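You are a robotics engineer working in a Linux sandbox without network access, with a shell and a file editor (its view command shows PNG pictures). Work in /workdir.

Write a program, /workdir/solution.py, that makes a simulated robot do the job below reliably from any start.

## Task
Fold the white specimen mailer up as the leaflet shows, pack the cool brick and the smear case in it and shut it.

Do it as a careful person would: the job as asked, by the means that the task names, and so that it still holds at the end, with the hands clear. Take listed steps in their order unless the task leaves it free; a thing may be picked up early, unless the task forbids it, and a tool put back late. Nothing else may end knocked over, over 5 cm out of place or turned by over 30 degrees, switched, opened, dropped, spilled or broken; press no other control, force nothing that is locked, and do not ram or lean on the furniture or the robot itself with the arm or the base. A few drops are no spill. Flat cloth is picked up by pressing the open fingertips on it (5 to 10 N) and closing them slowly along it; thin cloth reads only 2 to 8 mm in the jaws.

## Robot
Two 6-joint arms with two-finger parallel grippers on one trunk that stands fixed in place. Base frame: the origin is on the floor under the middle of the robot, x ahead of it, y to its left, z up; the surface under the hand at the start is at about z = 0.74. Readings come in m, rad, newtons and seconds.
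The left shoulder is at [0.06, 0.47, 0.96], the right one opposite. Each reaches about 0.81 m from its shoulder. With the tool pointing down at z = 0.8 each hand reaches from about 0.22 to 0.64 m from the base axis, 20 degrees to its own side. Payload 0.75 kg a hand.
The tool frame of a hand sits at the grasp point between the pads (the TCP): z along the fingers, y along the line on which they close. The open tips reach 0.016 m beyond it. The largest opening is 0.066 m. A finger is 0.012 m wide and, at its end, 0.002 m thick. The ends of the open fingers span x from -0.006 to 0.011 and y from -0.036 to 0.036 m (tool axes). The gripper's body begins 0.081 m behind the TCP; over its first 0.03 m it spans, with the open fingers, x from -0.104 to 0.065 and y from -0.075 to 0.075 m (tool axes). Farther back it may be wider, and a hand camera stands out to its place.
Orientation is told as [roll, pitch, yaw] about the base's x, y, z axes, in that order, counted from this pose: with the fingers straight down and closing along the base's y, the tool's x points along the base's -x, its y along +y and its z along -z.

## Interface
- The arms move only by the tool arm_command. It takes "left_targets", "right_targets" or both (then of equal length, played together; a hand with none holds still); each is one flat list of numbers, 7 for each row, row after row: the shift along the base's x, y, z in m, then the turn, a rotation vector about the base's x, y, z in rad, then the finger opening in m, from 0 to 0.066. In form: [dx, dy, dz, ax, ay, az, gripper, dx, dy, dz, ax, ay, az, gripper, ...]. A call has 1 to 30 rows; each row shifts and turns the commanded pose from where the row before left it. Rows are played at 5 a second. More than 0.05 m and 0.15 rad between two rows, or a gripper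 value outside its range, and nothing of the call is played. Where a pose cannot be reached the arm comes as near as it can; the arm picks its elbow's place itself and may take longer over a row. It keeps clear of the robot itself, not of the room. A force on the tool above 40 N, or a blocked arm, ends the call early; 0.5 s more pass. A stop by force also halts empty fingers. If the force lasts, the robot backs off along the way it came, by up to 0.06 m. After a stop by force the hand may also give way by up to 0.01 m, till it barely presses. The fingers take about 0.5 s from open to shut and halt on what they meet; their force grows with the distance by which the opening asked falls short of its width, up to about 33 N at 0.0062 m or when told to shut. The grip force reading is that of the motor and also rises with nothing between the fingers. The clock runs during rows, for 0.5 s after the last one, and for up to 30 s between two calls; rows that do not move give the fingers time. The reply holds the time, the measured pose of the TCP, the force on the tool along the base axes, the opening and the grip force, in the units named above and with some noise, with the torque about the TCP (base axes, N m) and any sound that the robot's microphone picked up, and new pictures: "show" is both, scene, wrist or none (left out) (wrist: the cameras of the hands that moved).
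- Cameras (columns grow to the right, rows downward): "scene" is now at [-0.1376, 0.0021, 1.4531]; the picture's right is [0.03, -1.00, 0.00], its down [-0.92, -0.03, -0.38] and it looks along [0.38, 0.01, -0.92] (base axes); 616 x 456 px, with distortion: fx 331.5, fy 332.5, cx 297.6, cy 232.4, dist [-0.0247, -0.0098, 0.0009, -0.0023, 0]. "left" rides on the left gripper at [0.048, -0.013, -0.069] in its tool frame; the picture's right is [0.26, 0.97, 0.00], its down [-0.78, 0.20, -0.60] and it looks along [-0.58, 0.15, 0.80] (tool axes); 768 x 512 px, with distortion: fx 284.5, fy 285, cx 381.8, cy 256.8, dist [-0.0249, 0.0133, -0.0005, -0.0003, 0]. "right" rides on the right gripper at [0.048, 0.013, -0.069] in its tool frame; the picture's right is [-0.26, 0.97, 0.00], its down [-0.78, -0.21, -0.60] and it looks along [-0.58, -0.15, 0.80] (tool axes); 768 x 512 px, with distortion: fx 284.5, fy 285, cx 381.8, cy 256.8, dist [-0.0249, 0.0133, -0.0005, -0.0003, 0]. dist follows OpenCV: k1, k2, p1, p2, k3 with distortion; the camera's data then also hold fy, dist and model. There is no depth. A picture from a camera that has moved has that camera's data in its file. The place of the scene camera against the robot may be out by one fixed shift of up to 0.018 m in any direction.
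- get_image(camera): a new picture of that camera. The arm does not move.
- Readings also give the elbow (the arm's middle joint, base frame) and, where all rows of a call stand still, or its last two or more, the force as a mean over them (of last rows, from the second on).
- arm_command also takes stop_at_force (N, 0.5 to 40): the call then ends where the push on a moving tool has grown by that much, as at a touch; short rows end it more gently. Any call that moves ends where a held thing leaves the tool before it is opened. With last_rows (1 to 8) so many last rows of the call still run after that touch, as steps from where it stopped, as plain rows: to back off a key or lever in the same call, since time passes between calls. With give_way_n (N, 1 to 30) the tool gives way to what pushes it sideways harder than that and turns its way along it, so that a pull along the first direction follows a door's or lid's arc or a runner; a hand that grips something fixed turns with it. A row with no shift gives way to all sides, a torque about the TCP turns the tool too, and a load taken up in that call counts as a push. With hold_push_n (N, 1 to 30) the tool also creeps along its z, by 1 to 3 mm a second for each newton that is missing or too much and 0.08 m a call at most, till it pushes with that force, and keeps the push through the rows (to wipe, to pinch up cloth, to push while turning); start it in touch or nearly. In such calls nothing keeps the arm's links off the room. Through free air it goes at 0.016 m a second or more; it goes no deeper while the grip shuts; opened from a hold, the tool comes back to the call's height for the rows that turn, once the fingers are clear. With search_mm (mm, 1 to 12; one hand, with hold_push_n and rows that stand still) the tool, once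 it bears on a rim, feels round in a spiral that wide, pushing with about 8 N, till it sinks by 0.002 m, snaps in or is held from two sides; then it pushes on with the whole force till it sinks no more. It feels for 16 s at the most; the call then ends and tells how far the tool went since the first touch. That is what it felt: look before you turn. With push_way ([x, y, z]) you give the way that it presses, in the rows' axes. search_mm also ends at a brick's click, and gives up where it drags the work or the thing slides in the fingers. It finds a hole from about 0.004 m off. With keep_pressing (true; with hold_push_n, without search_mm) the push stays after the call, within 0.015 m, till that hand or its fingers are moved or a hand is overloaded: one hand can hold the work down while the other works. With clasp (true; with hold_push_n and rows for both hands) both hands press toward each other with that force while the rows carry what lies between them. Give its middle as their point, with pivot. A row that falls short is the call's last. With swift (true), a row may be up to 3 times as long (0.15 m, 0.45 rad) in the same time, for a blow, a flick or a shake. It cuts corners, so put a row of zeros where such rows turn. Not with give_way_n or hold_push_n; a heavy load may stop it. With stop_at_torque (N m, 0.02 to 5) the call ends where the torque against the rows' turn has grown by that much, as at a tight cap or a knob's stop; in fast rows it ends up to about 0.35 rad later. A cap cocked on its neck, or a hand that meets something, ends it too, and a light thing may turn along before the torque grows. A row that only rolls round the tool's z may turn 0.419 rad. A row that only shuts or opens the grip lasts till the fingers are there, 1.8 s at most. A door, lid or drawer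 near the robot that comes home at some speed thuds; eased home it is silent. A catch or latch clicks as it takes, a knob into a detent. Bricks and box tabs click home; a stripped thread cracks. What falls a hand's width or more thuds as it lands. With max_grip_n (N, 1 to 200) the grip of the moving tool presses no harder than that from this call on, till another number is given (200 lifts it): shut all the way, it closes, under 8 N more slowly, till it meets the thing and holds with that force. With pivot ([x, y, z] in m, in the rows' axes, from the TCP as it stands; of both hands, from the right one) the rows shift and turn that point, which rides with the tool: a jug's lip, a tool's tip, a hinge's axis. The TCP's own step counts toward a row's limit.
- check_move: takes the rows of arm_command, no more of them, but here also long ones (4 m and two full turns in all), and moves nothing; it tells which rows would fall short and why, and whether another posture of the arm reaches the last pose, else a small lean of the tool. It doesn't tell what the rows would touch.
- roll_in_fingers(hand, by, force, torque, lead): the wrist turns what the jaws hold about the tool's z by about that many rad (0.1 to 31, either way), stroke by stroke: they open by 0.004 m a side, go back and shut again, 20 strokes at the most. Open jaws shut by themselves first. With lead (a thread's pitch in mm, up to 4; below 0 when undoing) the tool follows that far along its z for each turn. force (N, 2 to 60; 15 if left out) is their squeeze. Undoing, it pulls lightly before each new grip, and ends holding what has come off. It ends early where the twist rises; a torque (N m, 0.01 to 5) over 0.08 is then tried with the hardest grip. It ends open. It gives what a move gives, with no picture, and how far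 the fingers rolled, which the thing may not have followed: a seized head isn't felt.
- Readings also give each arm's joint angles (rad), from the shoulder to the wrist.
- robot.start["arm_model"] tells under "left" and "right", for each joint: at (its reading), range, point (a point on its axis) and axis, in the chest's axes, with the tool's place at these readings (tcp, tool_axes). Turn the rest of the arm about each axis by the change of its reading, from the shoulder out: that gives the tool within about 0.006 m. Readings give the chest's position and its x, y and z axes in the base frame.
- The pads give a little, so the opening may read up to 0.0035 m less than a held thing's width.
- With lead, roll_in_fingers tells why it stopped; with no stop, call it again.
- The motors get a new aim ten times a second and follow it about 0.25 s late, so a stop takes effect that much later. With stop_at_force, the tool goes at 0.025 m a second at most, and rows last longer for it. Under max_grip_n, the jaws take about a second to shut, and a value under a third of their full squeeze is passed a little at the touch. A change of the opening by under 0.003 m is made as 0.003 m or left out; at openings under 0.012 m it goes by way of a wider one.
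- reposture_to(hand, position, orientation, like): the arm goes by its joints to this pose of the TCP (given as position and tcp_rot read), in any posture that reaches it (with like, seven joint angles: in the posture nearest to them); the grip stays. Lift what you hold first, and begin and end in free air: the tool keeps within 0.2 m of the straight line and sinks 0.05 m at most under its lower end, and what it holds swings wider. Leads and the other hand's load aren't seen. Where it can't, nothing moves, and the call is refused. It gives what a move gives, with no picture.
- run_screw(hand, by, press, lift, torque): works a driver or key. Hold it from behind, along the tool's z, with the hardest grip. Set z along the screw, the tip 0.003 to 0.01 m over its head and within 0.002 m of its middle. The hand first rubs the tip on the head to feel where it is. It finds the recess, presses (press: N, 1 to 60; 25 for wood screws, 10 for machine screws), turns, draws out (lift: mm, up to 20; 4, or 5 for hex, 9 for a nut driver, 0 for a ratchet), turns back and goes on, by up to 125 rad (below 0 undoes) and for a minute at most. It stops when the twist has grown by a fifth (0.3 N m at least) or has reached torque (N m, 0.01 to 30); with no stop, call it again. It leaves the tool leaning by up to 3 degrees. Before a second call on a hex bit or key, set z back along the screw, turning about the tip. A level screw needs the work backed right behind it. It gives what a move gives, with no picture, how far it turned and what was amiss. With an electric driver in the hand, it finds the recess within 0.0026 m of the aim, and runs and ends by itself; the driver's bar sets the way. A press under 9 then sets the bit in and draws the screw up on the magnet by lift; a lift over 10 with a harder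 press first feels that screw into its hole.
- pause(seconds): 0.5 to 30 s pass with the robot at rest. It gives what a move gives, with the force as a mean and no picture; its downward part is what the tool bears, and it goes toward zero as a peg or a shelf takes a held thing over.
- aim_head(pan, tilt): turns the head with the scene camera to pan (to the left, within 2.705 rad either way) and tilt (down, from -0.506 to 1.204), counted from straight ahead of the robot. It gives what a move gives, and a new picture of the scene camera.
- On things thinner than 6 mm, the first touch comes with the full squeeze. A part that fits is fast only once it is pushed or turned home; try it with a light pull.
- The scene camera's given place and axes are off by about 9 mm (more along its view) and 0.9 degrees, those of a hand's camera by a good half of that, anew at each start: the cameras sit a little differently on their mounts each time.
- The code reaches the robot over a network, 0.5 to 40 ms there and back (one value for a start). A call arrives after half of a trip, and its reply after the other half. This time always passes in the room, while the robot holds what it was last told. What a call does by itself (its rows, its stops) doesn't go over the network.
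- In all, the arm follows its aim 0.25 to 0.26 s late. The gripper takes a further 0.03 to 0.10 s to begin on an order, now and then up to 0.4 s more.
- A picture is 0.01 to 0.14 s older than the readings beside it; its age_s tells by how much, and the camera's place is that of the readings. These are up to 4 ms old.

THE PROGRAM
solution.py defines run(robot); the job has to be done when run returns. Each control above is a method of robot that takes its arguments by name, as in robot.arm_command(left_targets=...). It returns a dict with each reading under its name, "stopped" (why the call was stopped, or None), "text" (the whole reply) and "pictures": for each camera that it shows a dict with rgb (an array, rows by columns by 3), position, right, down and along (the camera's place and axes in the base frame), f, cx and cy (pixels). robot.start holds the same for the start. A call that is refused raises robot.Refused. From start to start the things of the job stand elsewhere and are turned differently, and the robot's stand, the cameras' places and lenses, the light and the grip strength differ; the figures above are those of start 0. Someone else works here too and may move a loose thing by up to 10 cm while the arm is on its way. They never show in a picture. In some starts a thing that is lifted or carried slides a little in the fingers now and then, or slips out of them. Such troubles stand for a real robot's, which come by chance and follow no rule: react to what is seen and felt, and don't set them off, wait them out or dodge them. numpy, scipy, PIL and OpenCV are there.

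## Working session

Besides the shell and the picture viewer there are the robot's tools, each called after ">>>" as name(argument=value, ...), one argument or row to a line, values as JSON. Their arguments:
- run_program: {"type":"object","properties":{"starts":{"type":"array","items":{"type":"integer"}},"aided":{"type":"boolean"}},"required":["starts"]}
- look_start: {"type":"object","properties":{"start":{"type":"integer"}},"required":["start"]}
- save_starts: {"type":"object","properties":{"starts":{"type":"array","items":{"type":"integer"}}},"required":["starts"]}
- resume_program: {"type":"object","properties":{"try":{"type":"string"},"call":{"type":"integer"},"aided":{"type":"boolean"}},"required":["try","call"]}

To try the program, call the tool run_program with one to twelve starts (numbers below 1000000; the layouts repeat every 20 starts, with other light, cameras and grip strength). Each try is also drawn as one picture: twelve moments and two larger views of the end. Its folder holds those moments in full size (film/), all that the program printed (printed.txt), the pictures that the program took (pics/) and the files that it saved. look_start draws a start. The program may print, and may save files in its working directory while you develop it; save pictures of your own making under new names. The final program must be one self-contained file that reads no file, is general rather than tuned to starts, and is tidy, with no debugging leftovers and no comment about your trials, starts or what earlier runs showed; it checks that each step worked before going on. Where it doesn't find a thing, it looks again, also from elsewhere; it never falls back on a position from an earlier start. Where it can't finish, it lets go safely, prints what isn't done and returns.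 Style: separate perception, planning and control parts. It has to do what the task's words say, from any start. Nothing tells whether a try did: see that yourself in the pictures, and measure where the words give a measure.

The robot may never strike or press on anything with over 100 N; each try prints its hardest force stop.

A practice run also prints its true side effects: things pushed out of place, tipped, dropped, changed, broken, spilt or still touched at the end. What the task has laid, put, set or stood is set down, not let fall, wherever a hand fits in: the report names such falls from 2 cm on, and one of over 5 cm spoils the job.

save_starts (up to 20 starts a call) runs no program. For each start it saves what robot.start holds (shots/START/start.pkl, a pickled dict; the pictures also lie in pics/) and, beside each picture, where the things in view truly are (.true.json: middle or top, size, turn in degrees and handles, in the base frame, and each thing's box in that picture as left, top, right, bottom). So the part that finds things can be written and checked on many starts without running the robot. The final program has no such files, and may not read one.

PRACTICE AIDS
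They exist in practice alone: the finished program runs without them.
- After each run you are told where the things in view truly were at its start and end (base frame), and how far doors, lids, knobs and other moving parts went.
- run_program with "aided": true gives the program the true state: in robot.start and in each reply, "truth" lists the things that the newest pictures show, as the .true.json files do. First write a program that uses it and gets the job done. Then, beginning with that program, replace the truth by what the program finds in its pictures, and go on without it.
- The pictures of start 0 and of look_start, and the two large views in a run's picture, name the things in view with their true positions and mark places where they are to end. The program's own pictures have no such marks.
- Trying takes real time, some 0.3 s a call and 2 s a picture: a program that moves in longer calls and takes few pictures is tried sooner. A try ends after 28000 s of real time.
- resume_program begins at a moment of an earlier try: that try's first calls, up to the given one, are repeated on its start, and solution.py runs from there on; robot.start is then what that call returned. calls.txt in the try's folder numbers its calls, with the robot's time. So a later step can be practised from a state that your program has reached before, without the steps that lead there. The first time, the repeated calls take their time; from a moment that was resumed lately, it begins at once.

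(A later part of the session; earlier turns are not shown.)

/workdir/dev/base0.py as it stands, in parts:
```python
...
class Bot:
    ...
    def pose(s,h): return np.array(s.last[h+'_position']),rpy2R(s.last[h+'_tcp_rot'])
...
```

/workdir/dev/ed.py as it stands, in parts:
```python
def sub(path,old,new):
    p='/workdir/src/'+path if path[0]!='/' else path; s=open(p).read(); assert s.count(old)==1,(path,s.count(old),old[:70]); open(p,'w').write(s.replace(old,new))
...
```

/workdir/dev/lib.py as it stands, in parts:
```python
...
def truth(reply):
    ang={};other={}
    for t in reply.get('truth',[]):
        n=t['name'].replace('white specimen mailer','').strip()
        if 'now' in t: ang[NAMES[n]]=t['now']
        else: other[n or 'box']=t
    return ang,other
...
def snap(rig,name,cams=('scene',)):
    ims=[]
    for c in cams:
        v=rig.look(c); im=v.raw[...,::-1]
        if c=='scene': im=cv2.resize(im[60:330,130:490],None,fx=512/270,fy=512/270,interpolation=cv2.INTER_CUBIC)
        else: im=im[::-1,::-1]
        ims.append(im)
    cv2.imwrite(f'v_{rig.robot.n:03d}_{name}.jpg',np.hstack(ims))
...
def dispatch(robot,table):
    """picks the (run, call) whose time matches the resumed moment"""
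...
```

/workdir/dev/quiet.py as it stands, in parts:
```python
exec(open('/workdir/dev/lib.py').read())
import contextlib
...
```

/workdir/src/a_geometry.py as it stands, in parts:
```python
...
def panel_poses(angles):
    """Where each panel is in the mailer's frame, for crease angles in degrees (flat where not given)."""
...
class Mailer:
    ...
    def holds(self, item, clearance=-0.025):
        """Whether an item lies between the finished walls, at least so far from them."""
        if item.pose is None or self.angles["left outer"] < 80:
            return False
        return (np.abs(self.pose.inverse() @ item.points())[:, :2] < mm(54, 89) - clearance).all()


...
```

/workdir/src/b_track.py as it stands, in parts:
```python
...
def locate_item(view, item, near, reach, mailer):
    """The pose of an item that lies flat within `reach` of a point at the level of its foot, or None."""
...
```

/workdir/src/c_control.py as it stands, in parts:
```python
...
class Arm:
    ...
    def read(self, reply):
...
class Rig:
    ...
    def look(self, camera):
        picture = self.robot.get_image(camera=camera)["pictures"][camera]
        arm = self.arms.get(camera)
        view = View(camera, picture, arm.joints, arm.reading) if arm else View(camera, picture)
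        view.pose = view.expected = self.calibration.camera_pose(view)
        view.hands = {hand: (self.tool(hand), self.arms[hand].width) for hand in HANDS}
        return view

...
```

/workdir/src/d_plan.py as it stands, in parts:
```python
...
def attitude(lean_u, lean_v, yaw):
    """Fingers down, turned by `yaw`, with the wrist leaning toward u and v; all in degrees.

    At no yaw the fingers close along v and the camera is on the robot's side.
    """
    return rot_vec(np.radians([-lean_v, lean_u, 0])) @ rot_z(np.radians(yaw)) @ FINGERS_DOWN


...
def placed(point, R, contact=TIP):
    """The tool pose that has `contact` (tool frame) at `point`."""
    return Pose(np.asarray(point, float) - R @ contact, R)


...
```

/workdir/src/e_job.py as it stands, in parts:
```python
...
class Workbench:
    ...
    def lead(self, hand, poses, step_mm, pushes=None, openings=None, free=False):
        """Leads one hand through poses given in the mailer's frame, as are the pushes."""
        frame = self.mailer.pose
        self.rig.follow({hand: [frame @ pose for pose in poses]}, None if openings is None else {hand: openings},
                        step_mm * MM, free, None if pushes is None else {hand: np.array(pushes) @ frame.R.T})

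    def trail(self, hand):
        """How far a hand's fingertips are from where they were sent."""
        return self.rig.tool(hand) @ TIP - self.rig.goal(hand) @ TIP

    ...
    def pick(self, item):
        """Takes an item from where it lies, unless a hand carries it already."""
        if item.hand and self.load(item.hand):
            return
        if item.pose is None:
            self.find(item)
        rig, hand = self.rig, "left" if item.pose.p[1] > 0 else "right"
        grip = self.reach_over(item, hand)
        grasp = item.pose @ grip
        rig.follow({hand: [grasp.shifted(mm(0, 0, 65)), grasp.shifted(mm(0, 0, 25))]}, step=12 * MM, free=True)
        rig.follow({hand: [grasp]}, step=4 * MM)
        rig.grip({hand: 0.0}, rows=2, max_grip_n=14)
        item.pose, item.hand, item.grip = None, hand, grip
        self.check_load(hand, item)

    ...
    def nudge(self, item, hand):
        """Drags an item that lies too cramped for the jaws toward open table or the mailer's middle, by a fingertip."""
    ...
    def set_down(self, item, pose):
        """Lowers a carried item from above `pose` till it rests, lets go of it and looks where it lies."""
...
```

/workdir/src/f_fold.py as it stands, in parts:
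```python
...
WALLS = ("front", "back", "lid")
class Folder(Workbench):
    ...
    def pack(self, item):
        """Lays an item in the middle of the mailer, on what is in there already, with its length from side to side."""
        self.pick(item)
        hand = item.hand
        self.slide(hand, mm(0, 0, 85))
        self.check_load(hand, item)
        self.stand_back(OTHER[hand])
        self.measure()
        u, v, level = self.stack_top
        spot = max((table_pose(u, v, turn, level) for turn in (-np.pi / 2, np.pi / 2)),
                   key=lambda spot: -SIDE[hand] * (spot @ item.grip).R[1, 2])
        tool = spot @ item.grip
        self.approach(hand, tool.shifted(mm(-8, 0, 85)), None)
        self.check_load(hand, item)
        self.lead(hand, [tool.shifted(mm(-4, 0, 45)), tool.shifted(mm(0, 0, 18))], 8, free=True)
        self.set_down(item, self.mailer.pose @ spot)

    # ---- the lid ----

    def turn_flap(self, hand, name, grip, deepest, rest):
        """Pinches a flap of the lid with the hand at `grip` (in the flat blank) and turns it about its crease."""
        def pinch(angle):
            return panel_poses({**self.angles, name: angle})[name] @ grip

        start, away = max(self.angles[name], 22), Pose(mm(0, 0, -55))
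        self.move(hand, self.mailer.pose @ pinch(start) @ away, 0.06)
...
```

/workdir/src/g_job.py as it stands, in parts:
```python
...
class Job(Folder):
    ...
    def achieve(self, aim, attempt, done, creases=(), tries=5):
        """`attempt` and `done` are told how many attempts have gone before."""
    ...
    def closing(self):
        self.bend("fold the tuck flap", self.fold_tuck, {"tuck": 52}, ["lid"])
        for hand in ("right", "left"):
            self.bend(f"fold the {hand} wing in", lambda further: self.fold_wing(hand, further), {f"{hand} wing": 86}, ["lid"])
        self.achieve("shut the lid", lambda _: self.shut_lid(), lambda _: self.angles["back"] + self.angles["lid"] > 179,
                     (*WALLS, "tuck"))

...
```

>>> resume_program(
  try="118_start428",
  call=544,
  aided=true,
)

```text
start 428: the program ran to its end; ended at 1289 s after 3 calls; force stops 1, the hardest at 40 N; side effects: post box left side is still touched; post box left inner is still touched; picture: runs/119_start428/film.png
truly, at the start (base frame, m): white specimen mailer middle [0.27, -0.028, 0.741], turned -74.0 degrees; cool brick middle [0.23, 0.35, 0.748], turned -82.0 degrees; white specimen mailer inside top [0.274, -0.026, 0.743], turned -74.0 degrees; smear case middle [0.459, -0.21, 0.748], turned -139.0 degrees; white specimen mailer right back ear middle [0.384, -0.119, 0.741], turned to 0.0 degrees (shut 90.0, open 0.0); white specimen mailer right outer wall middle [0.305, -0.15, 0.741], turned to -0.0 degrees (shut 90.0, open 0.0); white specimen mailer right wall top middle [0.314, -0.181, 0.741], turned to 0.0 degrees (shut 90.0, open 0.0); white specimen mailer back wall middle [0.352, -0.004, 0.741], turned to -0.0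 degrees (shut 90.0, open 0.0); white specimen mailer left lid wing middle [0.403, 0.124, 0.741], turned to 0.0 degrees (shut 90.0, open 0.0); white specimen mailer right inner wall middle [0.323, -0.212, 0.741], turned to 0.0 degrees (shut 90.0, open 0.0); white specimen mailer left back ear middle [0.317, 0.111, 0.741], turned to 0.0 degrees (shut 90.0, open 0.0); white specimen mailer right lid wing middle [0.463, -0.085, 0.741], turned to 0.0 degrees (shut 90.0, open 0.0); white specimen mailer right front ear middle [0.222, -0.166, 0.741], turned to -0.0 degrees (shut 90.0, open 0.0); white specimen mailer lid middle [0.433, 0.019, 0.741], turned to -0.0 degrees (shut 90.0, open 0.0); white specimen mailer front wall middle [0.188, -0.051, 0.741], turned to 0.0 degrees (shut 90.0, open 0.0); white specimen mailer left inner wall middle [0.217, 0.157, 0.741], turned to 0.0 degrees (shut 90.0, open 0.0)
truly, at the end (base frame, m): white specimen mailer middle [0.398, -0.007, 0.741], turned -90.0 degrees; cool brick middle [0.398, -0.008, 0.751], turned 90.0 degrees; white specimen mailer inside top [0.402, -0.007, 0.743], turned -90.0 degrees; smear case middle [0.397, -0.003, 0.768], turned -89.0 degrees; white specimen mailer left front ear middle [0.366, 0.088, 0.769], turned to 89.6 degrees (shut 90.0, open 0.0); white specimen mailer left wall top middle [0.398, 0.087, 0.799], turned to 93.1 degrees (shut 90.0, open 0.0); white specimen mailer left outer wall middle [0.398, 0.091, 0.771], turned to 90.0 degrees (shut 90.0, open 0.0); white specimen mailer left inner wall middle [0.398, 0.084, 0.771], turned to 87.4 degrees (shut 90.0, open 0.0); white specimen mailer left back ear middle [0.43, 0.088, 0.769], turned to 89.6 degrees (shut 90.0, open 0.0); white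 specimen mailer front wall middle [0.342, -0.008, 0.77], turned to 89.4 degrees (shut 90.0, open 0.0); white specimen mailer back wall middle [0.455, -0.007, 0.771], turned to 89.6 degrees (shut 90.0, open 0.0); white specimen mailer left lid wing middle [0.484, 0.101, 0.847], turned to -0.0 degrees (shut 90.0, open 0.0); white specimen mailer right wall top middle [0.399, -0.103, 0.799], turned to 92.6 degrees (shut 90.0, open 0.0); white specimen mailer lid middle [0.484, -0.007, 0.846], turned to -31.4 degrees (shut 90.0, open 0.0); white specimen mailer right front ear middle [0.367, -0.103, 0.769], turned to 89.5 degrees (shut 90.0, open 0.0); white specimen mailer right lid wing middle [0.485, -0.115, 0.847], turned to 1.3 degrees (shut 90.0, open 0.0)
truly, parts that move: white specimen mailer right back ear turns from 90 (shut) to 0 (open) degrees: 0 at the start, -65.6 to 154.9 on the way, 89.5 at the end; white specimen mailer right outer wall turns from 90 (shut) to 0 (open) degrees: -0 at the start, -0 to 90.5 on the way, 89.5 at the end; white specimen mailer right wall top turns from 90 (shut) to 0 (open) degrees: 0 at the start, 0 to 99.1 on the way, 92.6 at the end; white specimen mailer back wall turns from 90 (shut) to 0 (open) degrees: -0 at the start, -0 to 92.4 on the way, 89.6 at the end; white specimen mailer left lid wing turns from 90 (shut) to 0 (open) degrees: 0 at the start, 0 to 0 on the way, -0 at the end; white specimen mailer right inner wall turns from 90 (shut) to 0 (open) degrees: 0 at the start, 0 to 108 on the way, 86.7 at the end; white specimen mailer left back ear turns from 90 (shut) to 0 (open) degrees: 0 at the start, -65.6 to 154.1 on the way, 89.6 at the end; white specimen mailer right lid wing turns from 90 (shut) to 0 (open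) degrees: 0 at the start, -4.4 to 11 on the way, 1.3 at the end
{'LBE': 89.6, 'front': 89.4, 'back': 89.6, 'LW': -0.0, 'RT': 92.6, 'lid': -31.4, 'RFE': 89.5, 'RW': 1.3, 'RO': 89.5, 'RI': 86.7, 'RBE': 89.5, 'tuck': 62.6, 'LFE': 89.6, 'LT': 93.1, 'LO': 90.0, 'LI': 87.4}
box [398.35  -7.45 740.  ] 0.35071854830131255
cool brick [-0. -1. 11.] 90.0 0
smear case [-1.  4. 28.] -89.0 0
left tip [-29.3   90.65  32.04] F [1.5, 0.8, 8.7] w 0.0084 gf 28.0
right tip [ -69.13 -136.91  174.82] F [3.6, 2.6, -0.2] w 0.066 gf 0.0
None
```

>>> resume_program(
  try="118_start428",
  call=559,
  aided=true,
)

```text
start 428: the program ran to its end; ended at 1335 s after 3 calls; force stops 0; side effects: post box left side is still touched; post box left inner is still touched; picture: runs/120_start428/film.png
truly, at the start (base frame, m): white specimen mailer middle [0.27, -0.028, 0.741], turned -74.0 degrees; cool brick middle [0.23, 0.35, 0.748], turned -82.0 degrees; white specimen mailer inside top [0.274, -0.026, 0.743], turned -74.0 degrees; smear case middle [0.459, -0.21, 0.748], turned -139.0 degrees; white specimen mailer right back ear middle [0.384, -0.119, 0.741], turned to 0.0 degrees (shut 90.0, open 0.0); white specimen mailer right outer wall middle [0.305, -0.15, 0.741], turned to -0.0 degrees (shut 90.0, open 0.0); white specimen mailer right wall top middle [0.314, -0.181, 0.741], turned to 0.0 degrees (shut 90.0, open 0.0); white specimen mailer back wall middle [0.352, -0.004, 0.741], turned to -0.0 degrees (shut 90.0, open 0.0); white specimen mailer left lid wing middle [0.403, 0.124, 0.741], turned to 0.0 degrees (shut 90.0, open 0.0); white specimen mailer right inner wall middle [0.323, -0.212, 0.741], turned to 0.0 degrees (shut 90.0, open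 0.0); white specimen mailer left back ear middle [0.317, 0.111, 0.741], turned to 0.0 degrees (shut 90.0, open 0.0); white specimen mailer right lid wing middle [0.463, -0.085, 0.741], turned to 0.0 degrees (shut 90.0, open 0.0); white specimen mailer right front ear middle [0.222, -0.166, 0.741], turned to -0.0 degrees (shut 90.0, open 0.0); white specimen mailer lid middle [0.433, 0.019, 0.741], turned to -0.0 degrees (shut 90.0, open 0.0); white specimen mailer front wall middle [0.188, -0.051, 0.741], turned to 0.0 degrees (shut 90.0, open 0.0); white specimen mailer left inner wall middle [0.217, 0.157, 0.741], turned to 0.0 degrees (shut 90.0, open 0.0)
truly, at the end (base frame, m): white specimen mailer middle [0.398, -0.008, 0.741], turned -89.0 degrees; cool brick middle [0.399, -0.014, 0.751], turned 91.0 degrees; white specimen mailer inside top [0.402, -0.008, 0.743], turned -89.0 degrees; smear case middle [0.388, 0.034, 0.768], turned -99.0 degrees; white specimen mailer left front ear middle [0.365, 0.086, 0.769], turned to 89.5 degrees (shut 90.0, open 0.0); white specimen mailer left wall top middle [0.397, 0.087, 0.799], turned to 93.4 degrees (shut 90.0, open 0.0); white specimen mailer left outer wall middle [0.397, 0.09, 0.771], turned to 89.7 degrees (shut 90.0, open 0.0); white specimen mailer left inner wall middle [0.397, 0.084, 0.771], turned to 87.1 degrees (shut 90.0, open 0.0); white specimen mailer left back ear middle [0.429, 0.087, 0.769], turned to 89.5 degrees (shut 90.0, open 0.0); white specimen mailer right lid wing middle [0.47, -0.094, 0.858], turned to 91.6 degrees (shut 90.0, open 0.0); white specimen mailer front wall middle [0.342, -0.009, 0.77], turned to 89.5 degrees (shut 90.0, open 0.0); white specimen mailer right wall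 top middle [0.399, -0.104, 0.799], turned to 92.6 degrees (shut 90.0, open 0.0); white specimen mailer back wall middle [0.455, -0.008, 0.771], turned to 90.3 degrees (shut 90.0, open 0.0); white specimen mailer left lid wing middle [0.485, 0.101, 0.845], turned to -0.0 degrees (shut 90.0, open 0.0); white specimen mailer right outer wall middle [0.399, -0.107, 0.771], turned to 89.5 degrees (shut 90.0, open 0.0); white specimen mailer right inner wall middle [0.399, -0.1, 0.771], turned to 86.7 degrees (shut 90.0, open 0.0)
truly, parts that move: white specimen mailer right back ear turns from 90 (shut) to 0 (open) degrees: 0 at the start, 0 to 0 on the way, 0 at the end; white specimen mailer right outer wall turns from 90 (shut) to 0 (open) degrees: -0 at the start, -0 to 89.5 on the way, 89.5 at the end; white specimen mailer right wall top turns from 90 (shut) to 0 (open) degrees: 0 at the start, 0 to 92.6 on the way, 92.6 at the end; white specimen mailer back wall turns from 90 (shut) to 0 (open) degrees: -0 at the start, -0 to 90.3 on the way, 90.3 at the end; white specimen mailer left lid wing turns from 90 (shut) to 0 (open) degrees: 0 at the start, 0 to 0 on the way, -0 at the end; white specimen mailer right inner wall turns from 90 (shut) to 0 (open) degrees: 0 at the start, 0 to 86.7 on the way, 86.7 at the end; white specimen mailer left back ear turns from 90 (shut) to 0 (open) degrees: 0 at the start, 0 to 89.6 on the way, 89.5 at the end; white specimen mailer right lid wing turns from 90 (shut) to 0 (open) degrees: 0 at the start, 0 to 155.6 on the way, 91.6 at the end
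{'LFE': 89.5, 'LT': 93.4, 'LO': 89.7, 'LI': 87.1, 'LBE': 89.5, 'RW': 91.6, 'front': 89.5, 'RT': 92.6, 'back': 90.3, 'LW': -0.0, 'RO': 89.5, 'RI': 86.7}
box [398.2  -8.4 740. ] 0.616762057648716
cool brick [ 1. -6. 11.] 91.0 0
smear case [-10.  43.  28.] -99.0 0
left tip [-29.2   90.83  31.93] F [0.4, -0.6, 9.2] w 0.0084 gf 28.0
right tip [  69.82 -150.31  131.74] F [3.8, 1.2, -2.9] w 0.0657 gf 0.0
None
```

```bash
cd /workdir; grep -c rslip runs/118_*/full.txt runs/11[0-2]*/full.txt 2>/dev/null | head -40; grep -h "wing in.*slip\|tuck flap.*slip" runs/1*/full.txt | head -30
```

```text
runs/118_start410/full.txt:0
runs/118_start411/full.txt:0
runs/118_start412/full.txt:1
runs/118_start413/full.txt:0
runs/118_start414/full.txt:1
runs/118_start415/full.txt:1
runs/118_start416/full.txt:1
runs/118_start417/full.txt:0
runs/118_start418/full.txt:0
runs/118_start419/full.txt:0
runs/118_start422/full.txt:1
runs/118_start428/full.txt:2
@539 fold right wing in: <555 rslip> #567 394 -6 1° lid=-34 RW=90;
```

>>> resume_program(
  try="118_start428",
  call=555,
  aided=true,
)

```text
start 428: the program ran to its end; ended at 1323 s after 3 calls; force stops 0; side effects: post box lid is still touched; post box right dust is still touched; post box left side is still touched; post box left inner is still touched; picture: runs/121_start428/film.png
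truly, at the start (base frame, m): white specimen mailer middle [0.27, -0.028, 0.741], turned -74.0 degrees; cool brick middle [0.23, 0.35, 0.748], turned -82.0 degrees; white specimen mailer inside top [0.274, -0.026, 0.743], turned -74.0 degrees; smear case middle [0.459, -0.21, 0.748], turned -139.0 degrees; white specimen mailer right back ear middle [0.384, -0.119, 0.741], turned to 0.0 degrees (shut 90.0, open 0.0); white specimen mailer right outer wall middle [0.305, -0.15, 0.741], turned to -0.0 degrees (shut 90.0, open 0.0); white specimen mailer right wall top middle [0.314, -0.181, 0.741], turned to 0.0 degrees (shut 90.0, open 0.0); white specimen mailer back wall middle [0.352, -0.004, 0.741], turned to -0.0 degrees (shut 90.0, open 0.0); white specimen mailer left lid wing middle [0.403, 0.124, 0.741], turned to 0.0 degrees (shut 90.0, open 0.0); white specimen mailer right inner wall middle [0.323, -0.212, 0.741], turned to 0.0 degrees (shut 90.0, open 0.0); white specimen mailer left back ear middle [0.317, 0.111, 0.741], turned to 0.0 degrees (shut 90.0, open 0.0); white specimen mailer right lid wing middle [0.463, -0.085, 0.741], turned to 0.0 degrees (shut 90.0, open 0.0); white specimen mailer right front ear middle [0.222, -0.166, 0.741], turned to -0.0 degrees (shut 90.0, open 0.0); white specimen mailer lid middle [0.433, 0.019, 0.741], turned to -0.0 degrees (shut 90.0, open 0.0); white specimen mailer front wall middle [0.188, -0.051, 0.741], turned to 0.0 degrees (shut 90.0, open 0.0); white specimen mailer left inner wall middle [0.217, 0.157, 0.741], turned to 0.0 degrees (shut 90.0, open 0.0)
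truly, at the end (base frame, m): white specimen mailer middle [0.4, -0.006, 0.741], turned -88.0 degrees; cool brick middle [0.401, -0.012, 0.751], turned 92.0 degrees; white specimen mailer inside top [0.404, -0.006, 0.743], turned -88.0 degrees; smear case middle [0.389, 0.036, 0.768], turned -98.0 degrees; white specimen mailer left front ear middle [0.365, 0.088, 0.769], turned to 89.5 degrees (shut 90.0, open 0.0); white specimen mailer right lid wing middle [0.479, -0.077, 0.854], turned to 134.0 degrees (shut 90.0, open 0.0); white specimen mailer left wall top middle [0.397, 0.089, 0.799], turned to 93.3 degrees (shut 90.0, open 0.0); white specimen mailer left outer wall middle [0.397, 0.092, 0.771], turned to 89.8 degrees (shut 90.0, open 0.0); white specimen mailer left inner wall middle [0.397, 0.085, 0.771], turned to 87.2 degrees (shut 90.0, open 0.0); white specimen mailer lid middle [0.489, -0.004, 0.844], turned to -35.6 degrees (shut 90.0, open 0.0); white specimen mailer tuck flap middle [0.509, -0.003, 0.911], turned to 62.5 degrees (shut 90.0, open 0.0); white specimen mailer front wall middle [0.343, -0.008, 0.77], turned to 89.5 degrees (shut 90.0, open 0.0); white specimen mailer right wall top middle [0.402, -0.102, 0.799], turned to 92.6 degrees (shut 90.0, open 0.0); white specimen mailer back wall middle [0.456, -0.005, 0.771], turned to 89.8 degrees (shut 90.0, open 0.0); white specimen mailer left lid wing middle [0.486, 0.104, 0.845], turned to -0.0 degrees (shut 90.0, open 0.0); white specimen mailer right inner wall middle [0.402, -0.098, 0.771], turned to 86.7 degrees (shut 90.0, open 0.0)
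truly, parts that move: white specimen mailer right back ear turns from 90 (shut) to 0 (open) degrees: 0 at the start, 0 to 0 on the way, 0 at the end; white specimen mailer right outer wall turns from 90 (shut) to 0 (open) degrees: -0 at the start, -0 to 89.5 on the way, 89.5 at the end; white specimen mailer right wall top turns from 90 (shut) to 0 (open) degrees: 0 at the start, 0 to 92.6 on the way, 92.6 at the end; white specimen mailer back wall turns from 90 (shut) to 0 (open) degrees: -0 at the start, -0 to 89.9 on the way, 89.8 at the end; white specimen mailer left lid wing turns from 90 (shut) to 0 (open) degrees: 0 at the start, 0 to 0 on the way, -0 at the end; white specimen mailer right inner wall turns from 90 (shut) to 0 (open) degrees: 0 at the start, 0 to 86.7 on the way, 86.7 at the end; white specimen mailer left back ear turns from 90 (shut) to 0 (open) degrees: 0 at the start, 0 to 89.6 on the way, 89.5 at the end; white specimen mailer right lid wing turns from 90 (shut) to 0 (open) degrees: 0 at the start, 0 to 134 on the way, 134 at the end
{'LFE': 89.5, 'RW': 134.0, 'LT': 93.3, 'LO': 89.8, 'LI': 87.2, 'lid': -35.6, 'LBE': 89.5, 'tuck': 62.5, 'front': 89.5, 'RT': 92.6, 'back': 89.8, 'LW': -0.0, 'RI': 86.7}
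box [399.7   -6.29 740.  ] 1.6346098960561444
cool brick [ 1. -6. 11.] 92.0 0
smear case [-9. 43. 28.] -98.0 0
left tip [-29.01  91.09  32.04] F [-0.9, 0.9, 5.0] w 0.0084 gf 28.0
right tip [ 82.82 -40.32 123.36] F [-1.8, -0.6, 1.5] w 0.0372 gf 0.9
stopped in row 19 (right hand): the held thing left the tool; the commanded pose is now the measured one
```

>>> resume_program(
  try="118_start428",
  call=554,
  aided=true,
)

```text
start 428: the program ran to its end; ended at 1318 s after 3 calls; force stops 0; side effects: post box left side is still touched; post box left inner is still touched; picture: runs/122_start428/film.png
truly, at the start (base frame, m): white specimen mailer middle [0.27, -0.028, 0.741], turned -74.0 degrees; cool brick middle [0.23, 0.35, 0.748], turned -82.0 degrees; white specimen mailer inside top [0.274, -0.026, 0.743], turned -74.0 degrees; smear case middle [0.459, -0.21, 0.748], turned -139.0 degrees; white specimen mailer right back ear middle [0.384, -0.119, 0.741], turned to 0.0 degrees (shut 90.0, open 0.0); white specimen mailer right outer wall middle [0.305, -0.15, 0.741], turned to -0.0 degrees (shut 90.0, open 0.0); white specimen mailer right wall top middle [0.314, -0.181, 0.741], turned to 0.0 degrees (shut 90.0, open 0.0); white specimen mailer back wall middle [0.352, -0.004, 0.741], turned to -0.0 degrees (shut 90.0, open 0.0); white specimen mailer left lid wing middle [0.403, 0.124, 0.741], turned to 0.0 degrees (shut 90.0, open 0.0); white specimen mailer right inner wall middle [0.323, -0.212, 0.741], turned to 0.0 degrees (shut 90.0, open 0.0); white specimen mailer left back ear middle [0.317, 0.111, 0.741], turned to 0.0 degrees (shut 90.0, open 0.0); white specimen mailer right lid wing middle [0.463,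 -0.085, 0.741], turned to 0.0 degrees (shut 90.0, open 0.0); white specimen mailer right front ear middle [0.222, -0.166, 0.741], turned to -0.0 degrees (shut 90.0, open 0.0); white specimen mailer lid middle [0.433, 0.019, 0.741], turned to -0.0 degrees (shut 90.0, open 0.0); white specimen mailer front wall middle [0.188, -0.051, 0.741], turned to 0.0 degrees (shut 90.0, open 0.0); white specimen mailer left inner wall middle [0.217, 0.157, 0.741], turned to 0.0 degrees (shut 90.0, open 0.0)
truly, at the end (base frame, m): white specimen mailer middle [0.398, -0.007, 0.741], turned -90.0 degrees; cool brick middle [0.397, -0.007, 0.751], turned 90.0 degrees; white specimen mailer inside top [0.402, -0.007, 0.743], turned -90.0 degrees; smear case middle [0.396, -0.002, 0.768], turned -89.0 degrees; white specimen mailer left front ear middle [0.366, 0.088, 0.769], turned to 89.6 degrees (shut 90.0, open 0.0); white specimen mailer left wall top middle [0.397, 0.088, 0.799], turned to 93.2 degrees (shut 90.0, open 0.0); white specimen mailer left outer wall middle [0.397, 0.091, 0.771], turned to 90.0 degrees (shut 90.0, open 0.0); white specimen mailer left inner wall middle [0.397, 0.085, 0.771], turned to 87.3 degrees (shut 90.0, open 0.0); white specimen mailer right lid wing middle [0.47, -0.105, 0.856], turned to 58.0 degrees (shut 90.0, open 0.0); white specimen mailer front wall middle [0.341, -0.007, 0.77], turned to 89.5 degrees (shut 90.0, open 0.0); white specimen mailer right wall top middle [0.398, -0.102, 0.799], turned to 92.6 degrees (shut 90.0, open 0.0); white specimen mailer back wall middle [0.454, -0.007, 0.771], turned to 89.9 degrees (shut 90.0, open 0.0); white specimen mailer left lid wing middle [0.484, 0.101, 0.847], turned to -0.0 degrees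 (shut 90.0, open 0.0); white specimen mailer right outer wall middle [0.398, -0.106, 0.771], turned to 89.5 degrees (shut 90.0, open 0.0); white specimen mailer right inner wall middle [0.398, -0.099, 0.771], turned to 86.7 degrees (shut 90.0, open 0.0); white specimen mailer lid middle [0.484, -0.007, 0.846], turned to -32.5 degrees (shut 90.0, open 0.0)
truly, parts that move: white specimen mailer right back ear turns from 90 (shut) to 0 (open) degrees: 0 at the start, 0 to 0 on the way, 0 at the end; white specimen mailer right outer wall turns from 90 (shut) to 0 (open) degrees: -0 at the start, -0 to 89.5 on the way, 89.5 at the end; white specimen mailer right wall top turns from 90 (shut) to 0 (open) degrees: 0 at the start, 0 to 92.6 on the way, 92.6 at the end; white specimen mailer back wall turns from 90 (shut) to 0 (open) degrees: -0 at the start, -0 to 89.9 on the way, 89.9 at the end; white specimen mailer left lid wing turns from 90 (shut) to 0 (open) degrees: 0 at the start, 0 to 0 on the way, -0 at the end; white specimen mailer right inner wall turns from 90 (shut) to 0 (open) degrees: 0 at the start, 0 to 86.7 on the way, 86.7 at the end; white specimen mailer left back ear turns from 90 (shut) to 0 (open) degrees: 0 at the start, 0 to 89.6 on the way, 89.6 at the end; white specimen mailer right lid wing turns from 90 (shut) to 0 (open) degrees: 0 at the start, 0 to 103.4 on the way, 58 at the end
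{'LFE': 89.6, 'LT': 93.2, 'LO': 90.0, 'LI': 87.3, 'RW': 58.0, 'LBE': 89.6, 'front': 89.5, 'RT': 92.6, 'back': 89.9, 'LW': -0.0, 'RO': 89.5, 'RI': 86.7, 'lid': -32.5}
box [397.6  -7.  740. ] 0.19247676629208446
cool brick [-1.  0. 11.] 90.0 0
smear case [-2.  5. 28.] -89.0 0
left tip [-29.2   90.56  31.94] F [0.8, 0.8, 9.2] w 0.0084 gf 28.0
right tip [  94.65 -125.01  111.65] F [-2.6, -1.0, 1.8] w 0.0598 gf 0.0
None
```

```bash
cd /workdir && cat > solution.py <<'E'
exec(open('/workdir/dev/lib.py').read())
def part(d):
    hand='right'; s=SIDE[hand]; R=attitude(0,90*s,0); lid=panel_poses(d.angles)['lid']
    print(d.angles)
    def pad(v,z,opening): return lid@placed(mm(178,s*v,z),R,TIP+(0,np.sign(R[2,1])*opening*MM/2,0))
    knots=[(125,26,60),(105, 28, 60), (92, 34, 60), (78, 36, 56), (50, 33, 45), (36, 31, 38)]
    for a,b in zip(knots,knots[1:]):
        n=int(np.linalg.norm(np.subtract(a,b)[:2])/5)+1
        for k in range(1,n+1):
            row=np.array(a)+(np.subtract(b,a))*k/n
            d.lead(hand,[pad(*row)],6,openings=[row[2]*MM])
            snap(d.rig,'w',('scene',)); A,O=truth(d.rig.robot.last)
            print(row.round(),'RW',A.get('right wing'),'lid',A.get('lid'),'box',O['box']['centre'],O['box'].get('tilt'),O['box']['yaw'],'case',O.get('smear case',{}).get('centre'),'F',d.rig.arms[hand].force,d.rig.arms['left'].force,'trail',(d.trail(hand)*1000).round(1))
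def run(robot):
    dispatch(robot,{('118_start428',554):part})
E
```

```text
(no output)
```

>>> resume_program(
  try="118_start428",
  call=554,
  aided=true,
)

```text
start 428: the program ran to its end; ended at 1336 s after 41 calls; force stops 0; side effects: post box lid is still touched; post box right dust is still touched; post box left side is still touched; post box left inner is still touched; picture: runs/123_start428/film.png
truly, at the start (base frame, m): white specimen mailer middle [0.27, -0.028, 0.741], turned -74.0 degrees; cool brick middle [0.23, 0.35, 0.748], turned -82.0 degrees; white specimen mailer inside top [0.274, -0.026, 0.743], turned -74.0 degrees; smear case middle [0.459, -0.21, 0.748], turned -139.0 degrees; white specimen mailer right back ear middle [0.384, -0.119, 0.741], turned to 0.0 degrees (shut 90.0, open 0.0); white specimen mailer right outer wall middle [0.305, -0.15, 0.741], turned to -0.0 degrees (shut 90.0, open 0.0); white specimen mailer right wall top middle [0.314, -0.181, 0.741], turned to 0.0 degrees (shut 90.0, open 0.0); white specimen mailer back wall middle [0.352, -0.004, 0.741], turned to -0.0 degrees (shut 90.0, open 0.0); white specimen mailer left lid wing middle [0.403, 0.124, 0.741], turned to 0.0 degrees (shut 90.0, open 0.0); white specimen mailer right inner wall middle [0.323, -0.212, 0.741], turned to 0.0 degrees (shut 90.0, open 0.0); white specimen mailer left back ear middle [0.317, 0.111, 0.741], turned to 0.0 degrees (shut 90.0, open 0.0); white specimen mailer right lid wing middle [0.463, -0.085, 0.741], turned to 0.0 degrees (shut 90.0, open 0.0); white specimen mailer right front ear middle [0.222, -0.166, 0.741], turned to -0.0 degrees (shut 90.0, open 0.0); white specimen mailer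 lid middle [0.433, 0.019, 0.741], turned to -0.0 degrees (shut 90.0, open 0.0); white specimen mailer front wall middle [0.188, -0.051, 0.741], turned to 0.0 degrees (shut 90.0, open 0.0); white specimen mailer left inner wall middle [0.217, 0.157, 0.741], turned to 0.0 degrees (shut 90.0, open 0.0)
truly, at the end (base frame, m): white specimen mailer middle [0.398, -0.007, 0.741], turned -89.0 degrees; cool brick middle [0.398, -0.007, 0.751], turned 90.0 degrees; white specimen mailer inside top [0.402, -0.007, 0.743], turned -89.0 degrees; smear case middle [0.397, -0.002, 0.768], turned -89.0 degrees; white specimen mailer right lid wing middle [0.479, -0.077, 0.853], turned to 137.0 degrees (shut 90.0, open 0.0); white specimen mailer left front ear middle [0.366, 0.088, 0.769], turned to 89.6 degrees (shut 90.0, open 0.0); white specimen mailer left wall top middle [0.397, 0.088, 0.799], turned to 93.4 degrees (shut 90.0, open 0.0); white specimen mailer left outer wall middle [0.397, 0.092, 0.771], turned to 90.0 degrees (shut 90.0, open 0.0); white specimen mailer left inner wall middle [0.397, 0.085, 0.771], turned to 87.1 degrees (shut 90.0, open 0.0); white specimen mailer lid middle [0.489, -0.006, 0.843], turned to -37.5 degrees (shut 90.0, open 0.0); white specimen mailer tuck flap middle [0.511, -0.006, 0.91], turned to 62.5 degrees (shut 90.0, open 0.0); white specimen mailer front wall middle [0.342, -0.007, 0.77], turned to 89.5 degrees (shut 90.0, open 0.0); white specimen mailer back wall middle [0.455, -0.006, 0.771], turned to 89.8 degrees (shut 90.0, open 0.0); white specimen mailer right wall top middle [0.399, -0.102, 0.799], turned to 92.6 degrees (shut 90.0, open 0.0); white specimen mailer left lid wing middle [0.488, 0.102, 0.844], turned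 to -0.0 degrees (shut 90.0, open 0.0); white specimen mailer right inner wall middle [0.399, -0.098, 0.771], turned to 86.7 degrees (shut 90.0, open 0.0)
truly, parts that move: white specimen mailer right back ear turns from 90 (shut) to 0 (open) degrees: 0 at the start, 0 to 0 on the way, 0 at the end; white specimen mailer right outer wall turns from 90 (shut) to 0 (open) degrees: -0 at the start, -0 to 89.5 on the way, 89.5 at the end; white specimen mailer right wall top turns from 90 (shut) to 0 (open) degrees: 0 at the start, 0 to 92.6 on the way, 92.6 at the end; white specimen mailer back wall turns from 90 (shut) to 0 (open) degrees: -0 at the start, -0 to 89.9 on the way, 89.8 at the end; white specimen mailer left lid wing turns from 90 (shut) to 0 (open) degrees: 0 at the start, 0 to 0 on the way, -0 at the end; white specimen mailer right inner wall turns from 90 (shut) to 0 (open) degrees: 0 at the start, 0 to 86.7 on the way, 86.7 at the end; white specimen mailer left back ear turns from 90 (shut) to 0 (open) degrees: 0 at the start, 0 to 0 on the way, 0 at the end; white specimen mailer right lid wing turns from 90 (shut) to 0 (open) degrees: 0 at the start, 0 to 137 on the way, 137 at the end
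  8.6] trail [0.3 0.8 2.1]
[105.  28.  60.] RW 60.7 lid -32.5 box [0.398, -0.007, 0.741] 0 -90.0 case [0.396, -0.002, 0.768] F [-3.5 -2.   2.2] [ 0.3 -0.2  8.4] trail [ 1.  -0.3  2.2]
[101.  30.  60.] RW 68.6 lid -32.6 box [0.398, -0.007, 0.741] 0 -90.0 case [0.396, -0.002, 0.768] F [ 4.4  0.4 -4.8] [1.3 1.5 9.4] trail [ 1.4 -0.3  2.1]
[96. 32. 60.] RW 74.6 lid -32.3 box [0.398, -0.007, 0.742] 0 -90.0 case [0.396, -0.002, 0.768] F [ 4.4  0.2 -3.8] [0.3 1.3 9.6] trail [ 2.  -1.2  2.1]
[92. 34. 60.] RW 80.9 lid -32.2 box [0.398, -0.007, 0.742] 0 -90.0 case [0.396, -0.002, 0.768] F [ 4.4 -0.5 -5.3] [0.1 2.3 9. ] trail [ 2.6 -1.9  1.8]
[87. 35. 59.] RW 87.8 lid -32.2 box [0.398, -0.007, 0.742] 0 -90.0 case [0.396, -0.002, 0.768] F [ 0.4 -2.2 -4.3] [0.  1.4 8.9] trail [ 2.9 -1.6  2.7]
[83. 35. 57.] RW 93.2 lid -33.0 box [0.398, -0.007, 0.742] 0 -90.0 case [0.396, -0.002, 0.768] F [-0.4 -1.4 -3.6] [-0.7  1.3  8.8] trail [ 4.  -3.2  2.8]
[78. 36. 56.] RW 98.5 lid -32.6 box [0.398, -0.007, 0.742] 1 -90.0 case [0.396, -0.002, 0.769] F [ 1.5 -1.3 -3.5] [-0.2  1.6  9.7] trail [ 4.8 -4.3  2.8]
[73. 36. 54.] RW 105.9 lid -33.3 box [0.398, -0.007, 0.742] 0 -90.0 case [0.396, -0.002, 0.769] F [-2.4 -3.5  1.5] [ 0.3  1.3 10. ] trail [ 5.  -4.8  3.3]
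[69. 35. 52.] RW 111.9 lid -32.9 box [0.398, -0.007, 0.742] 1 -90.0 case [0.396, -0.002, 0.769] F [-3.2 -3.1  2.1] [-0.5  1.3  9.3] trail [ 5.7 -5.9  3.1]
[64. 34. 50.] RW 120.6 lid -33.3 box [0.398, -0.007, 0.742] 0 -90.0 case [0.396, -0.002, 0.769] F [-3.  -4.5  1.7] [0.  1.8 9.4] trail [ 5.7 -5.6  2.4]
[59. 34. 49.] RW 128.0 lid -34.0 box [0.398, -0.007, 0.742] 0 -90.0 case [0.396, -0.002, 0.768] F [-3.6 -3.9  1.9] [-0.1  1.3  9.3] trail [ 5.  -4.   3.4]
[55. 34. 47.] RW 133.0 lid -34.0 box [0.398, -0.007, 0.742] 0 -90.0 case [0.397, -0.002, 0.768] F [-3.6 -4.2  2.3] [-1.2  1.3  9.3] trail [ 4.9 -3.6  3.3]
[50. 33. 45.] RW 127.4 lid -38.9 box [0.398, -0.007, 0.741] 0 -90.0 case [0.397, -0.002, 0.768] F [-3.9 -2.2  2.4] [-0.8  0.2  9. ] trail [0.9 1.2 3.5]
[45. 32. 43.] RW 130.5 lid -39.9 box [0.398, -0.007, 0.741] 0 -89.0 case [0.397, -0.002, 0.768] F [-4.  -4.2  1.8] [-0.5  1.8  9.7] trail [ 2.8 -1.1  2.7]
 <591 rslip>[41. 32. 40.] RW 134.4 lid -39.3 box [0.398, -0.007, 0.742] 0 -89.0 case [0.397, -0.002, 0.768] F [-2.8 -3.1  0.9] [-2.1  3.9 13.9] trail [ 3.5 -2.5  1.8]
[36. 31. 38.] RW 137.0 lid -37.5 box [0.398, -0.007, 0.741] 0 -89.0 case [0.397, -0.002, 0.768] F [-4.4 -3.9  1.6] [-3.3  3.4 12.9] trail [ 3.3 -3.4  1.8]
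```

```bash
cd /workdir && grep -n "def holds" -B2 -A14 src/a_geometry.py; grep -n "class Item" -A22 src/a_geometry.py; grep -n "def fingertip_poses" -A16 src/d_plan.py; grep -n "def boxed_grip" -A16 src/d_plan.py; grep -n "def easiest" -A22 src/d_plan.py; grep -n "def locate_item" -A70 src/b_*.py | cut -d- -f3- ; grep -n "def inspect" -A30 src/f_fold.py
```

```text
348-        return np.vstack([pose @ panel_points(name) for name, pose in self.panels().items()])
349-
350:    def holds(self, item, clearance=-0.025):
351-        """Whether an item lies between the finished walls, at least so far from them."""
352-        if item.pose is None or self.angles["left outer"] < 80:
353-            return False
354-        return (np.abs(self.pose.inverse() @ item.points())[:, :2] < mm(54, 89) - clearance).all()
355-
356-
357-class Item:
358-    """A flat block to be packed; the x axis of its pose runs along its length."""
359-
360-    def __init__(self, name, colour, size):
361-        self.name, self.colour, self.size = name, colour, size
362-        self.pose = None       # where it lies, if that is known
363-        self.hand = None       # the hand that carries it
364-        self.grip = None       # that hand's pose in the item's frame
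357:class Item:
358-    """A flat block to be packed; the x axis of its pose runs along its length."""
359-
360-    def __init__(self, name, colour, size):
361-        self.name, self.colour, self.size = name, colour, size
362-        self.pose = None       # where it lies, if that is known
363-        self.hand = None       # the hand that carries it
364-        self.grip = None       # that hand's pose in the item's frame
365-
366-    def points(self):
367-        return self.pose @ (np.mgrid[-0.5:0.5:9j, -0.5:0.5:5j, 1:1:1j].reshape(3, -1).T * self.size)
368-
369-    def solid(self):
370-        """The carried item as a part of the hand."""
371-        corners = self.grip.inverse() @ (np.mgrid[-0.5:0.5:2j, -0.5:0.5:2j, 0:1:2j].reshape(3, -1).T * self.size)
372-        return Solid(*corners[:, :, None] / MM)
81:def fingertip_poses(hand, item):
82-    """A shut hand's poses with its tip on an item, the most upright ones first."""
83-    s = SIDE[hand]
84-    leans = sorted(product((0, 15, -15, 30, -30, 45, -45), (10, 30, -10, 45, -30)), key=np.linalg.norm)
85-    spots = [(0, 0, 1), (0.2, 0, 1), (-0.2, 0, 1), (0, 0.33, 1), (0, -0.33, 1), (0.38, 0, 1), (-0.38, 0, 1)]
86-    return [touching(item.pose @ (spot * item.size), attitude(lean_u, lean_v * s, yaw * s))
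87-            for spot in spots for lean_u, lean_v in leans for yaw in (-90, -135, -45, 0)]
88-
89-
90-def dragging_poses(hand, angles):
91-    """A shut hand's poses in the mailer's frame with its tip on the side flap if that is flat, and else on the base."""
92-    s = SIDE[hand]
93-    v = 125 if angles[f"{hand} outer"] < 10 else 37
94-    spots = [(30, 8), (10, 0), (-12, -8)] if angles["front"] < 10 else [(-12, -8), (0, 0)]
95-    if angles["back"] < 15:
96-        spots += [(42, 20), (46, 30), (-35, -15)]
97-    return [touching(mm(u, s * v, CARD / MM), attitude(lean, s * out, 90 * s)) for out in (17, 28) for u, lean in spots]
74:def boxed_grip(hand, pose):
75-    """The grip on a block at this pose in the mailer; None unless it lies near the middle, from side to side."""
76-    if (np.abs(pose.p[:2]) > mm(9, 25)).any() or abs(pose.R[1, 0]) < 0.9:
77-        return None
78-    return max(block_grips(hand)[:2], key=lambda grip: -SIDE[hand] * (pose @ grip).R[1, 2])
79-
80-
81-def fingertip_poses(hand, item):
82-    """A shut hand's poses with its tip on an item, the most upright ones first."""
83-    s = SIDE[hand]
84-    leans = sorted(product((0, 15, -15, 30, -30, 45, -45), (10, 30, -10, 45, -30)), key=np.linalg.norm)
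85-    spots = [(0, 0, 1), (0.2, 0, 1), (-0.2, 0, 1), (0, 0.33, 1), (0, -0.33, 1), (0.38, 0, 1), (-0.38, 0, 1)]
86-    return [touching(item.pose @ (spot * item.size), attitude(lean_u, lean_v * s, yaw * s))
87-            for spot in spots for lean_u, lean_v in leans for yaw in (-90, -135, -45, 0)]
88-
89-
90-def dragging_poses(hand, angles):
100:def easiest(room, frames, poses, opening):
101-    """The first of the poses that, in each of the frames, is easy for the arm and clear for the hand; None if none will do."""
102-    def comfort(pose):
103-        reach = min(EASY, *(ease(room.hand, pose.shifted((0, 0, z))) for z in (0, 0.08)))
104-        return reach if reach > 0.13 and room.gap(inverse(room.hand, pose), opening) > 0 else 0
105-
106-    best, most = None, 0
107-    for pose in poses:
108-        least = min(comfort(frame @ pose) for frame in frames)
109-        if least > most:
110-            best, most = pose, least
111-        if most == EASY:
112-            break
113-    return best
114-
115-
116-def lookout_poses(hand):
117-    """Hand poses from which the camera sees, between them, all of the hand's half of the table."""
118-    s = SIDE[hand]
119-    return [rpy_pose((x, s * y, 0.98), 0, 0, s * yaw)
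120-            for x, y, yaw in ((0.30, 0.40, 0), (0.33, 0.30, -1.5), (0.36, 0.12, -1.6), (0.40, 0.30, -2.8))]
121-
122-
src/b_track.py:288:def locate_item(view, item, near, reach, mailer):
    """The pose of an item that lies flat within `reach` of a point at the level of its foot, or None."""
    cell, height = 1.5 * MM, item.size[2]
    us, vs = (np.arange(-r - 0.08, r + 0.08, cell) for r in np.broadcast_to(reach, 2))
    rgb = view.top_view(Pose(near), us, vs, height)
    painted = cv2.morphologyEx(np.uint8(paint(rgb, item)), cv2.MORPH_CLOSE, np.ones((9, 9), np.uint8))
    hulls = [cv2.convexHull(c) for c in cv2.findContours(painted, cv2.RETR_EXTERNAL, cv2.CHAIN_APPROX_SIMPLE)[0]]
    shares = np.array([cv2.contourArea(hull) for hull in hulls]) * cell ** 2 / np.prod(item.size[:2])
    if not ((shares > 0.2) & (shares < 2.2)).any():
        return None
    hull = hulls[np.argmin(np.abs(shares - 1.2))]
    seen = -np.float32(rgb[..., 2] > 0.5 * np.percentile(rgb[..., 2], 95))
    cv2.fillPoly(seen, [hull], 1.0)
    column, row = hull[:, 0].mean(0).round().astype(int)
    centre, half, play = near + (us[row], vs[column], 0), 50, 24
    seen = np.pad(seen, half + play)[row:row + 2 * (half + play) + 1, column:column + 2 * (half + play) + 1]
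    eye, best = view.pose.p - centre, (-np.inf, None)
    rays = np.c_[(np.argwhere(np.ones(seen.shape)) - half - play) * cell, np.full(seen.size, height)] - eye
    seen *= card_depth(mailer.panels(), view.pose.p, rays).reshape(seen.shape) > 1
    for yaw in np.radians(np.arange(-90, 90, 1.5)):
        corners = np.mgrid[-0.5:0.5:2j, -0.5:0.5:2j, 0:1:2j].reshape(3, -1).T * item.size @ rot_z(yaw).T
        corners = eye + (corners - eye) * (height - eye[2]) / (corners[:, 2:] - eye[2])
        shape = np.zeros((2 * half + 1, 2 * half + 1), np.float32)
        cv2.fillPoly(shape, [cv2.convexHull(np.int32(16 * (corners[:, 1::-1] / cell + half)))], 1.0, shift=4)
        scores = cv2.matchTemplate(seen, shape, cv2.TM_CCORR)
        if scores.max() > best[0]:
            shift = (np.argwhere(scores > scores.max() - 10).mean(0) - play) * cell
            best = (scores.max(), Pose(centre + (*shift, 0), rot_z(yaw)))
    return best[1]
20:    def inspect(self, *creases):
21-        """Stands back and measures; again if the mailer is found far from where it was thought to be."""
22-        for _ in range(3):
23-            expected = self.mailer.pose
24-            try:
25-                self.stand_back(*HANDS)
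26-            except Setback:
27-                self.withdraw()
28-                with suppress(Setback):
29-                    self.park()
30-                    self.stand_back(*HANDS)
31-            with suppress(Setback):
32-                self.measure(*creases)
33-                if self.mailer.pose.near(expected, 0.04, 0.25):
34-                    return
35-        raise Unfinished("keep the mailer in view")
36-
37-    def bring_to(self, place, distance=9 * MM, angle=0.06):
38-        goal = table_pose(*place, self.mailer.pose.p[2])
39-        for _ in range(4):
40-            if self.mailer.pose.near(goal, distance, angle):
41-                return
42-            if self.angles["left outer"] < 10:
43-                self.drag(goal)
44-            else:
45-                self.carry(goal)
46-            self.inspect()
47-
48-    def drag(self, goal):
49-        """Drags the mailer with a fingertip of each hand."""
50-        start = self.mailer.pose
```

```bash
cd /workdir && cat dev/ed.py && python3 - <<'E'
exec(open('dev/ed.py').read())
sub('src/f_fold.py','''        self.set_down(item, self.mailer.pose @ spot)

    # ---- the lid ----
''','''        self.set_down(item, self.mailer.pose @ spot)

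    def blocks_lid(self, item):
        """Looks whether the uppermost item has slid up to a wall, where the lid's flaps go in."""
        foot = self.mailer.pose @ (self.stack_top - (0, 0, item.size[2]))
        item.pose = locate_item(self.rig.look("scene"), item, foot, 0.06, self.mailer)
        return self.mailer.holds(item) and not self.mailer.holds(item, 4 * MM)

    # ---- the lid ----
''')
sub('src/g_job.py','''        self.achieve("shut the lid",''','''        top = self.items[-1]
        with suppress(Unfinished):
            self.achieve(f"move the {top.name} off the wall", lambda _: self.nudge(top, nearer_hand(top)),
                         lambda _: not self.blocks_lid(top), WALLS, tries=3)
        top.pose = None
        self.achieve("shut the lid",''')
sub('src/e_job.py','''        rig, hand = self.rig, "left" if item.pose.p[1] > 0 else "right"
''','''        rig, hand = self.rig, nearer_hand(item)
''')
sub('src/d_plan.py','''def boxed_grip(hand, pose):''','''def nearer_hand(item):
    return "left" if item.pose.p[1] > 0 else "right"


def boxed_grip(hand, pose):''')
E
cat dev/vt.py | head -50; grep -n '"left" if' src/*.py
```

```text
def sub(path,old,new):
    p='/workdir/src/'+path if path[0]!='/' else path; s=open(p).read(); assert s.count(old)==1,(path,s.count(old),old[:70]); open(p,'w').write(s.replace(old,new))
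def between(path,start,end,new):
    """replace from `start` up to (not including) `end`; end None = end of file"""
    p='/workdir/src/'+path if path[0]!='/' else path; s=open(p).read(); assert s.count(start)==1,(path,s.count(start),start); a=s.index(start); b=len(s) if end is None else s.index(end,a+1); open(p,'w').write(s[:a]+new+s[b:])
"""python3 dev/vt.py 'glob' [draw]: test the tracker on recorded measurements"""
import sys,time
exec(open('/workdir/dev/rec.py').read())
rows=[]
for f in sorted(glob.glob('/workdir/runs/'+sys.argv[1]+'*.pkl')):
    d=rec(f); V=[d['views'][c] for c in ('scene','left','right') if c in d['views']]; t=time.time()
    C=[c for c in d['creases'] if not c.endswith('top')]; m0=Mailer(d['prior']['pose'],d['prior']['angles'])
    m,cert=track_mailer(V,shape_guesses(m0,d.get('before') or {**m0.angles,'lid':-30,'tuck':63}),C)
    print(f[14:-4],((m.pose.p-d['B'].p)[:2]*1000).round(1),np.degrees(yaw_of(m.pose)-yaw_of(d['B'])).round(1),*[f"{short(c)}={m.angles[c]:.0f}"+(f"({m.angles[c]-d['A'][c]:+.1f})" if c in d['A'] else '') for c in C],'|',round(cert,2),*[round(Edges(v,m).share_found(),2) for v in V],f'{time.time()-t:.1f}s') if d['B'] else print(f[14:-4],(m.pose.p*1000).round(),*[f"{short(c)}={m.angles[c]:.0f}" for c in C],round(cert,2))
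    if len(sys.argv)>2: rows.append(np.hstack([overlay(V[0],m,3)[3*125:3*125+512,3*200:3*400]]+[overlay(v,m)[::-1,::-1] for v in V[1:]]))
if rows: cv2.imwrite('/tmp/a.png',cv2.resize(np.vstack(rows[:4]),None,fx=0.8,fy=0.8,interpolation=cv2.INTER_AREA))
src/e_job.py:282:        rig, hand = self.rig, "left" if item.pose.p[1] > 0 else "right"Traceback (most recent call last):
  File "<stdin>", line 2, in <module>
  File "<string>", line 2, in sub
FileNotFoundError: [Errno 2] No such file or directory: '/workdir/src/src/f_fold.py'
```

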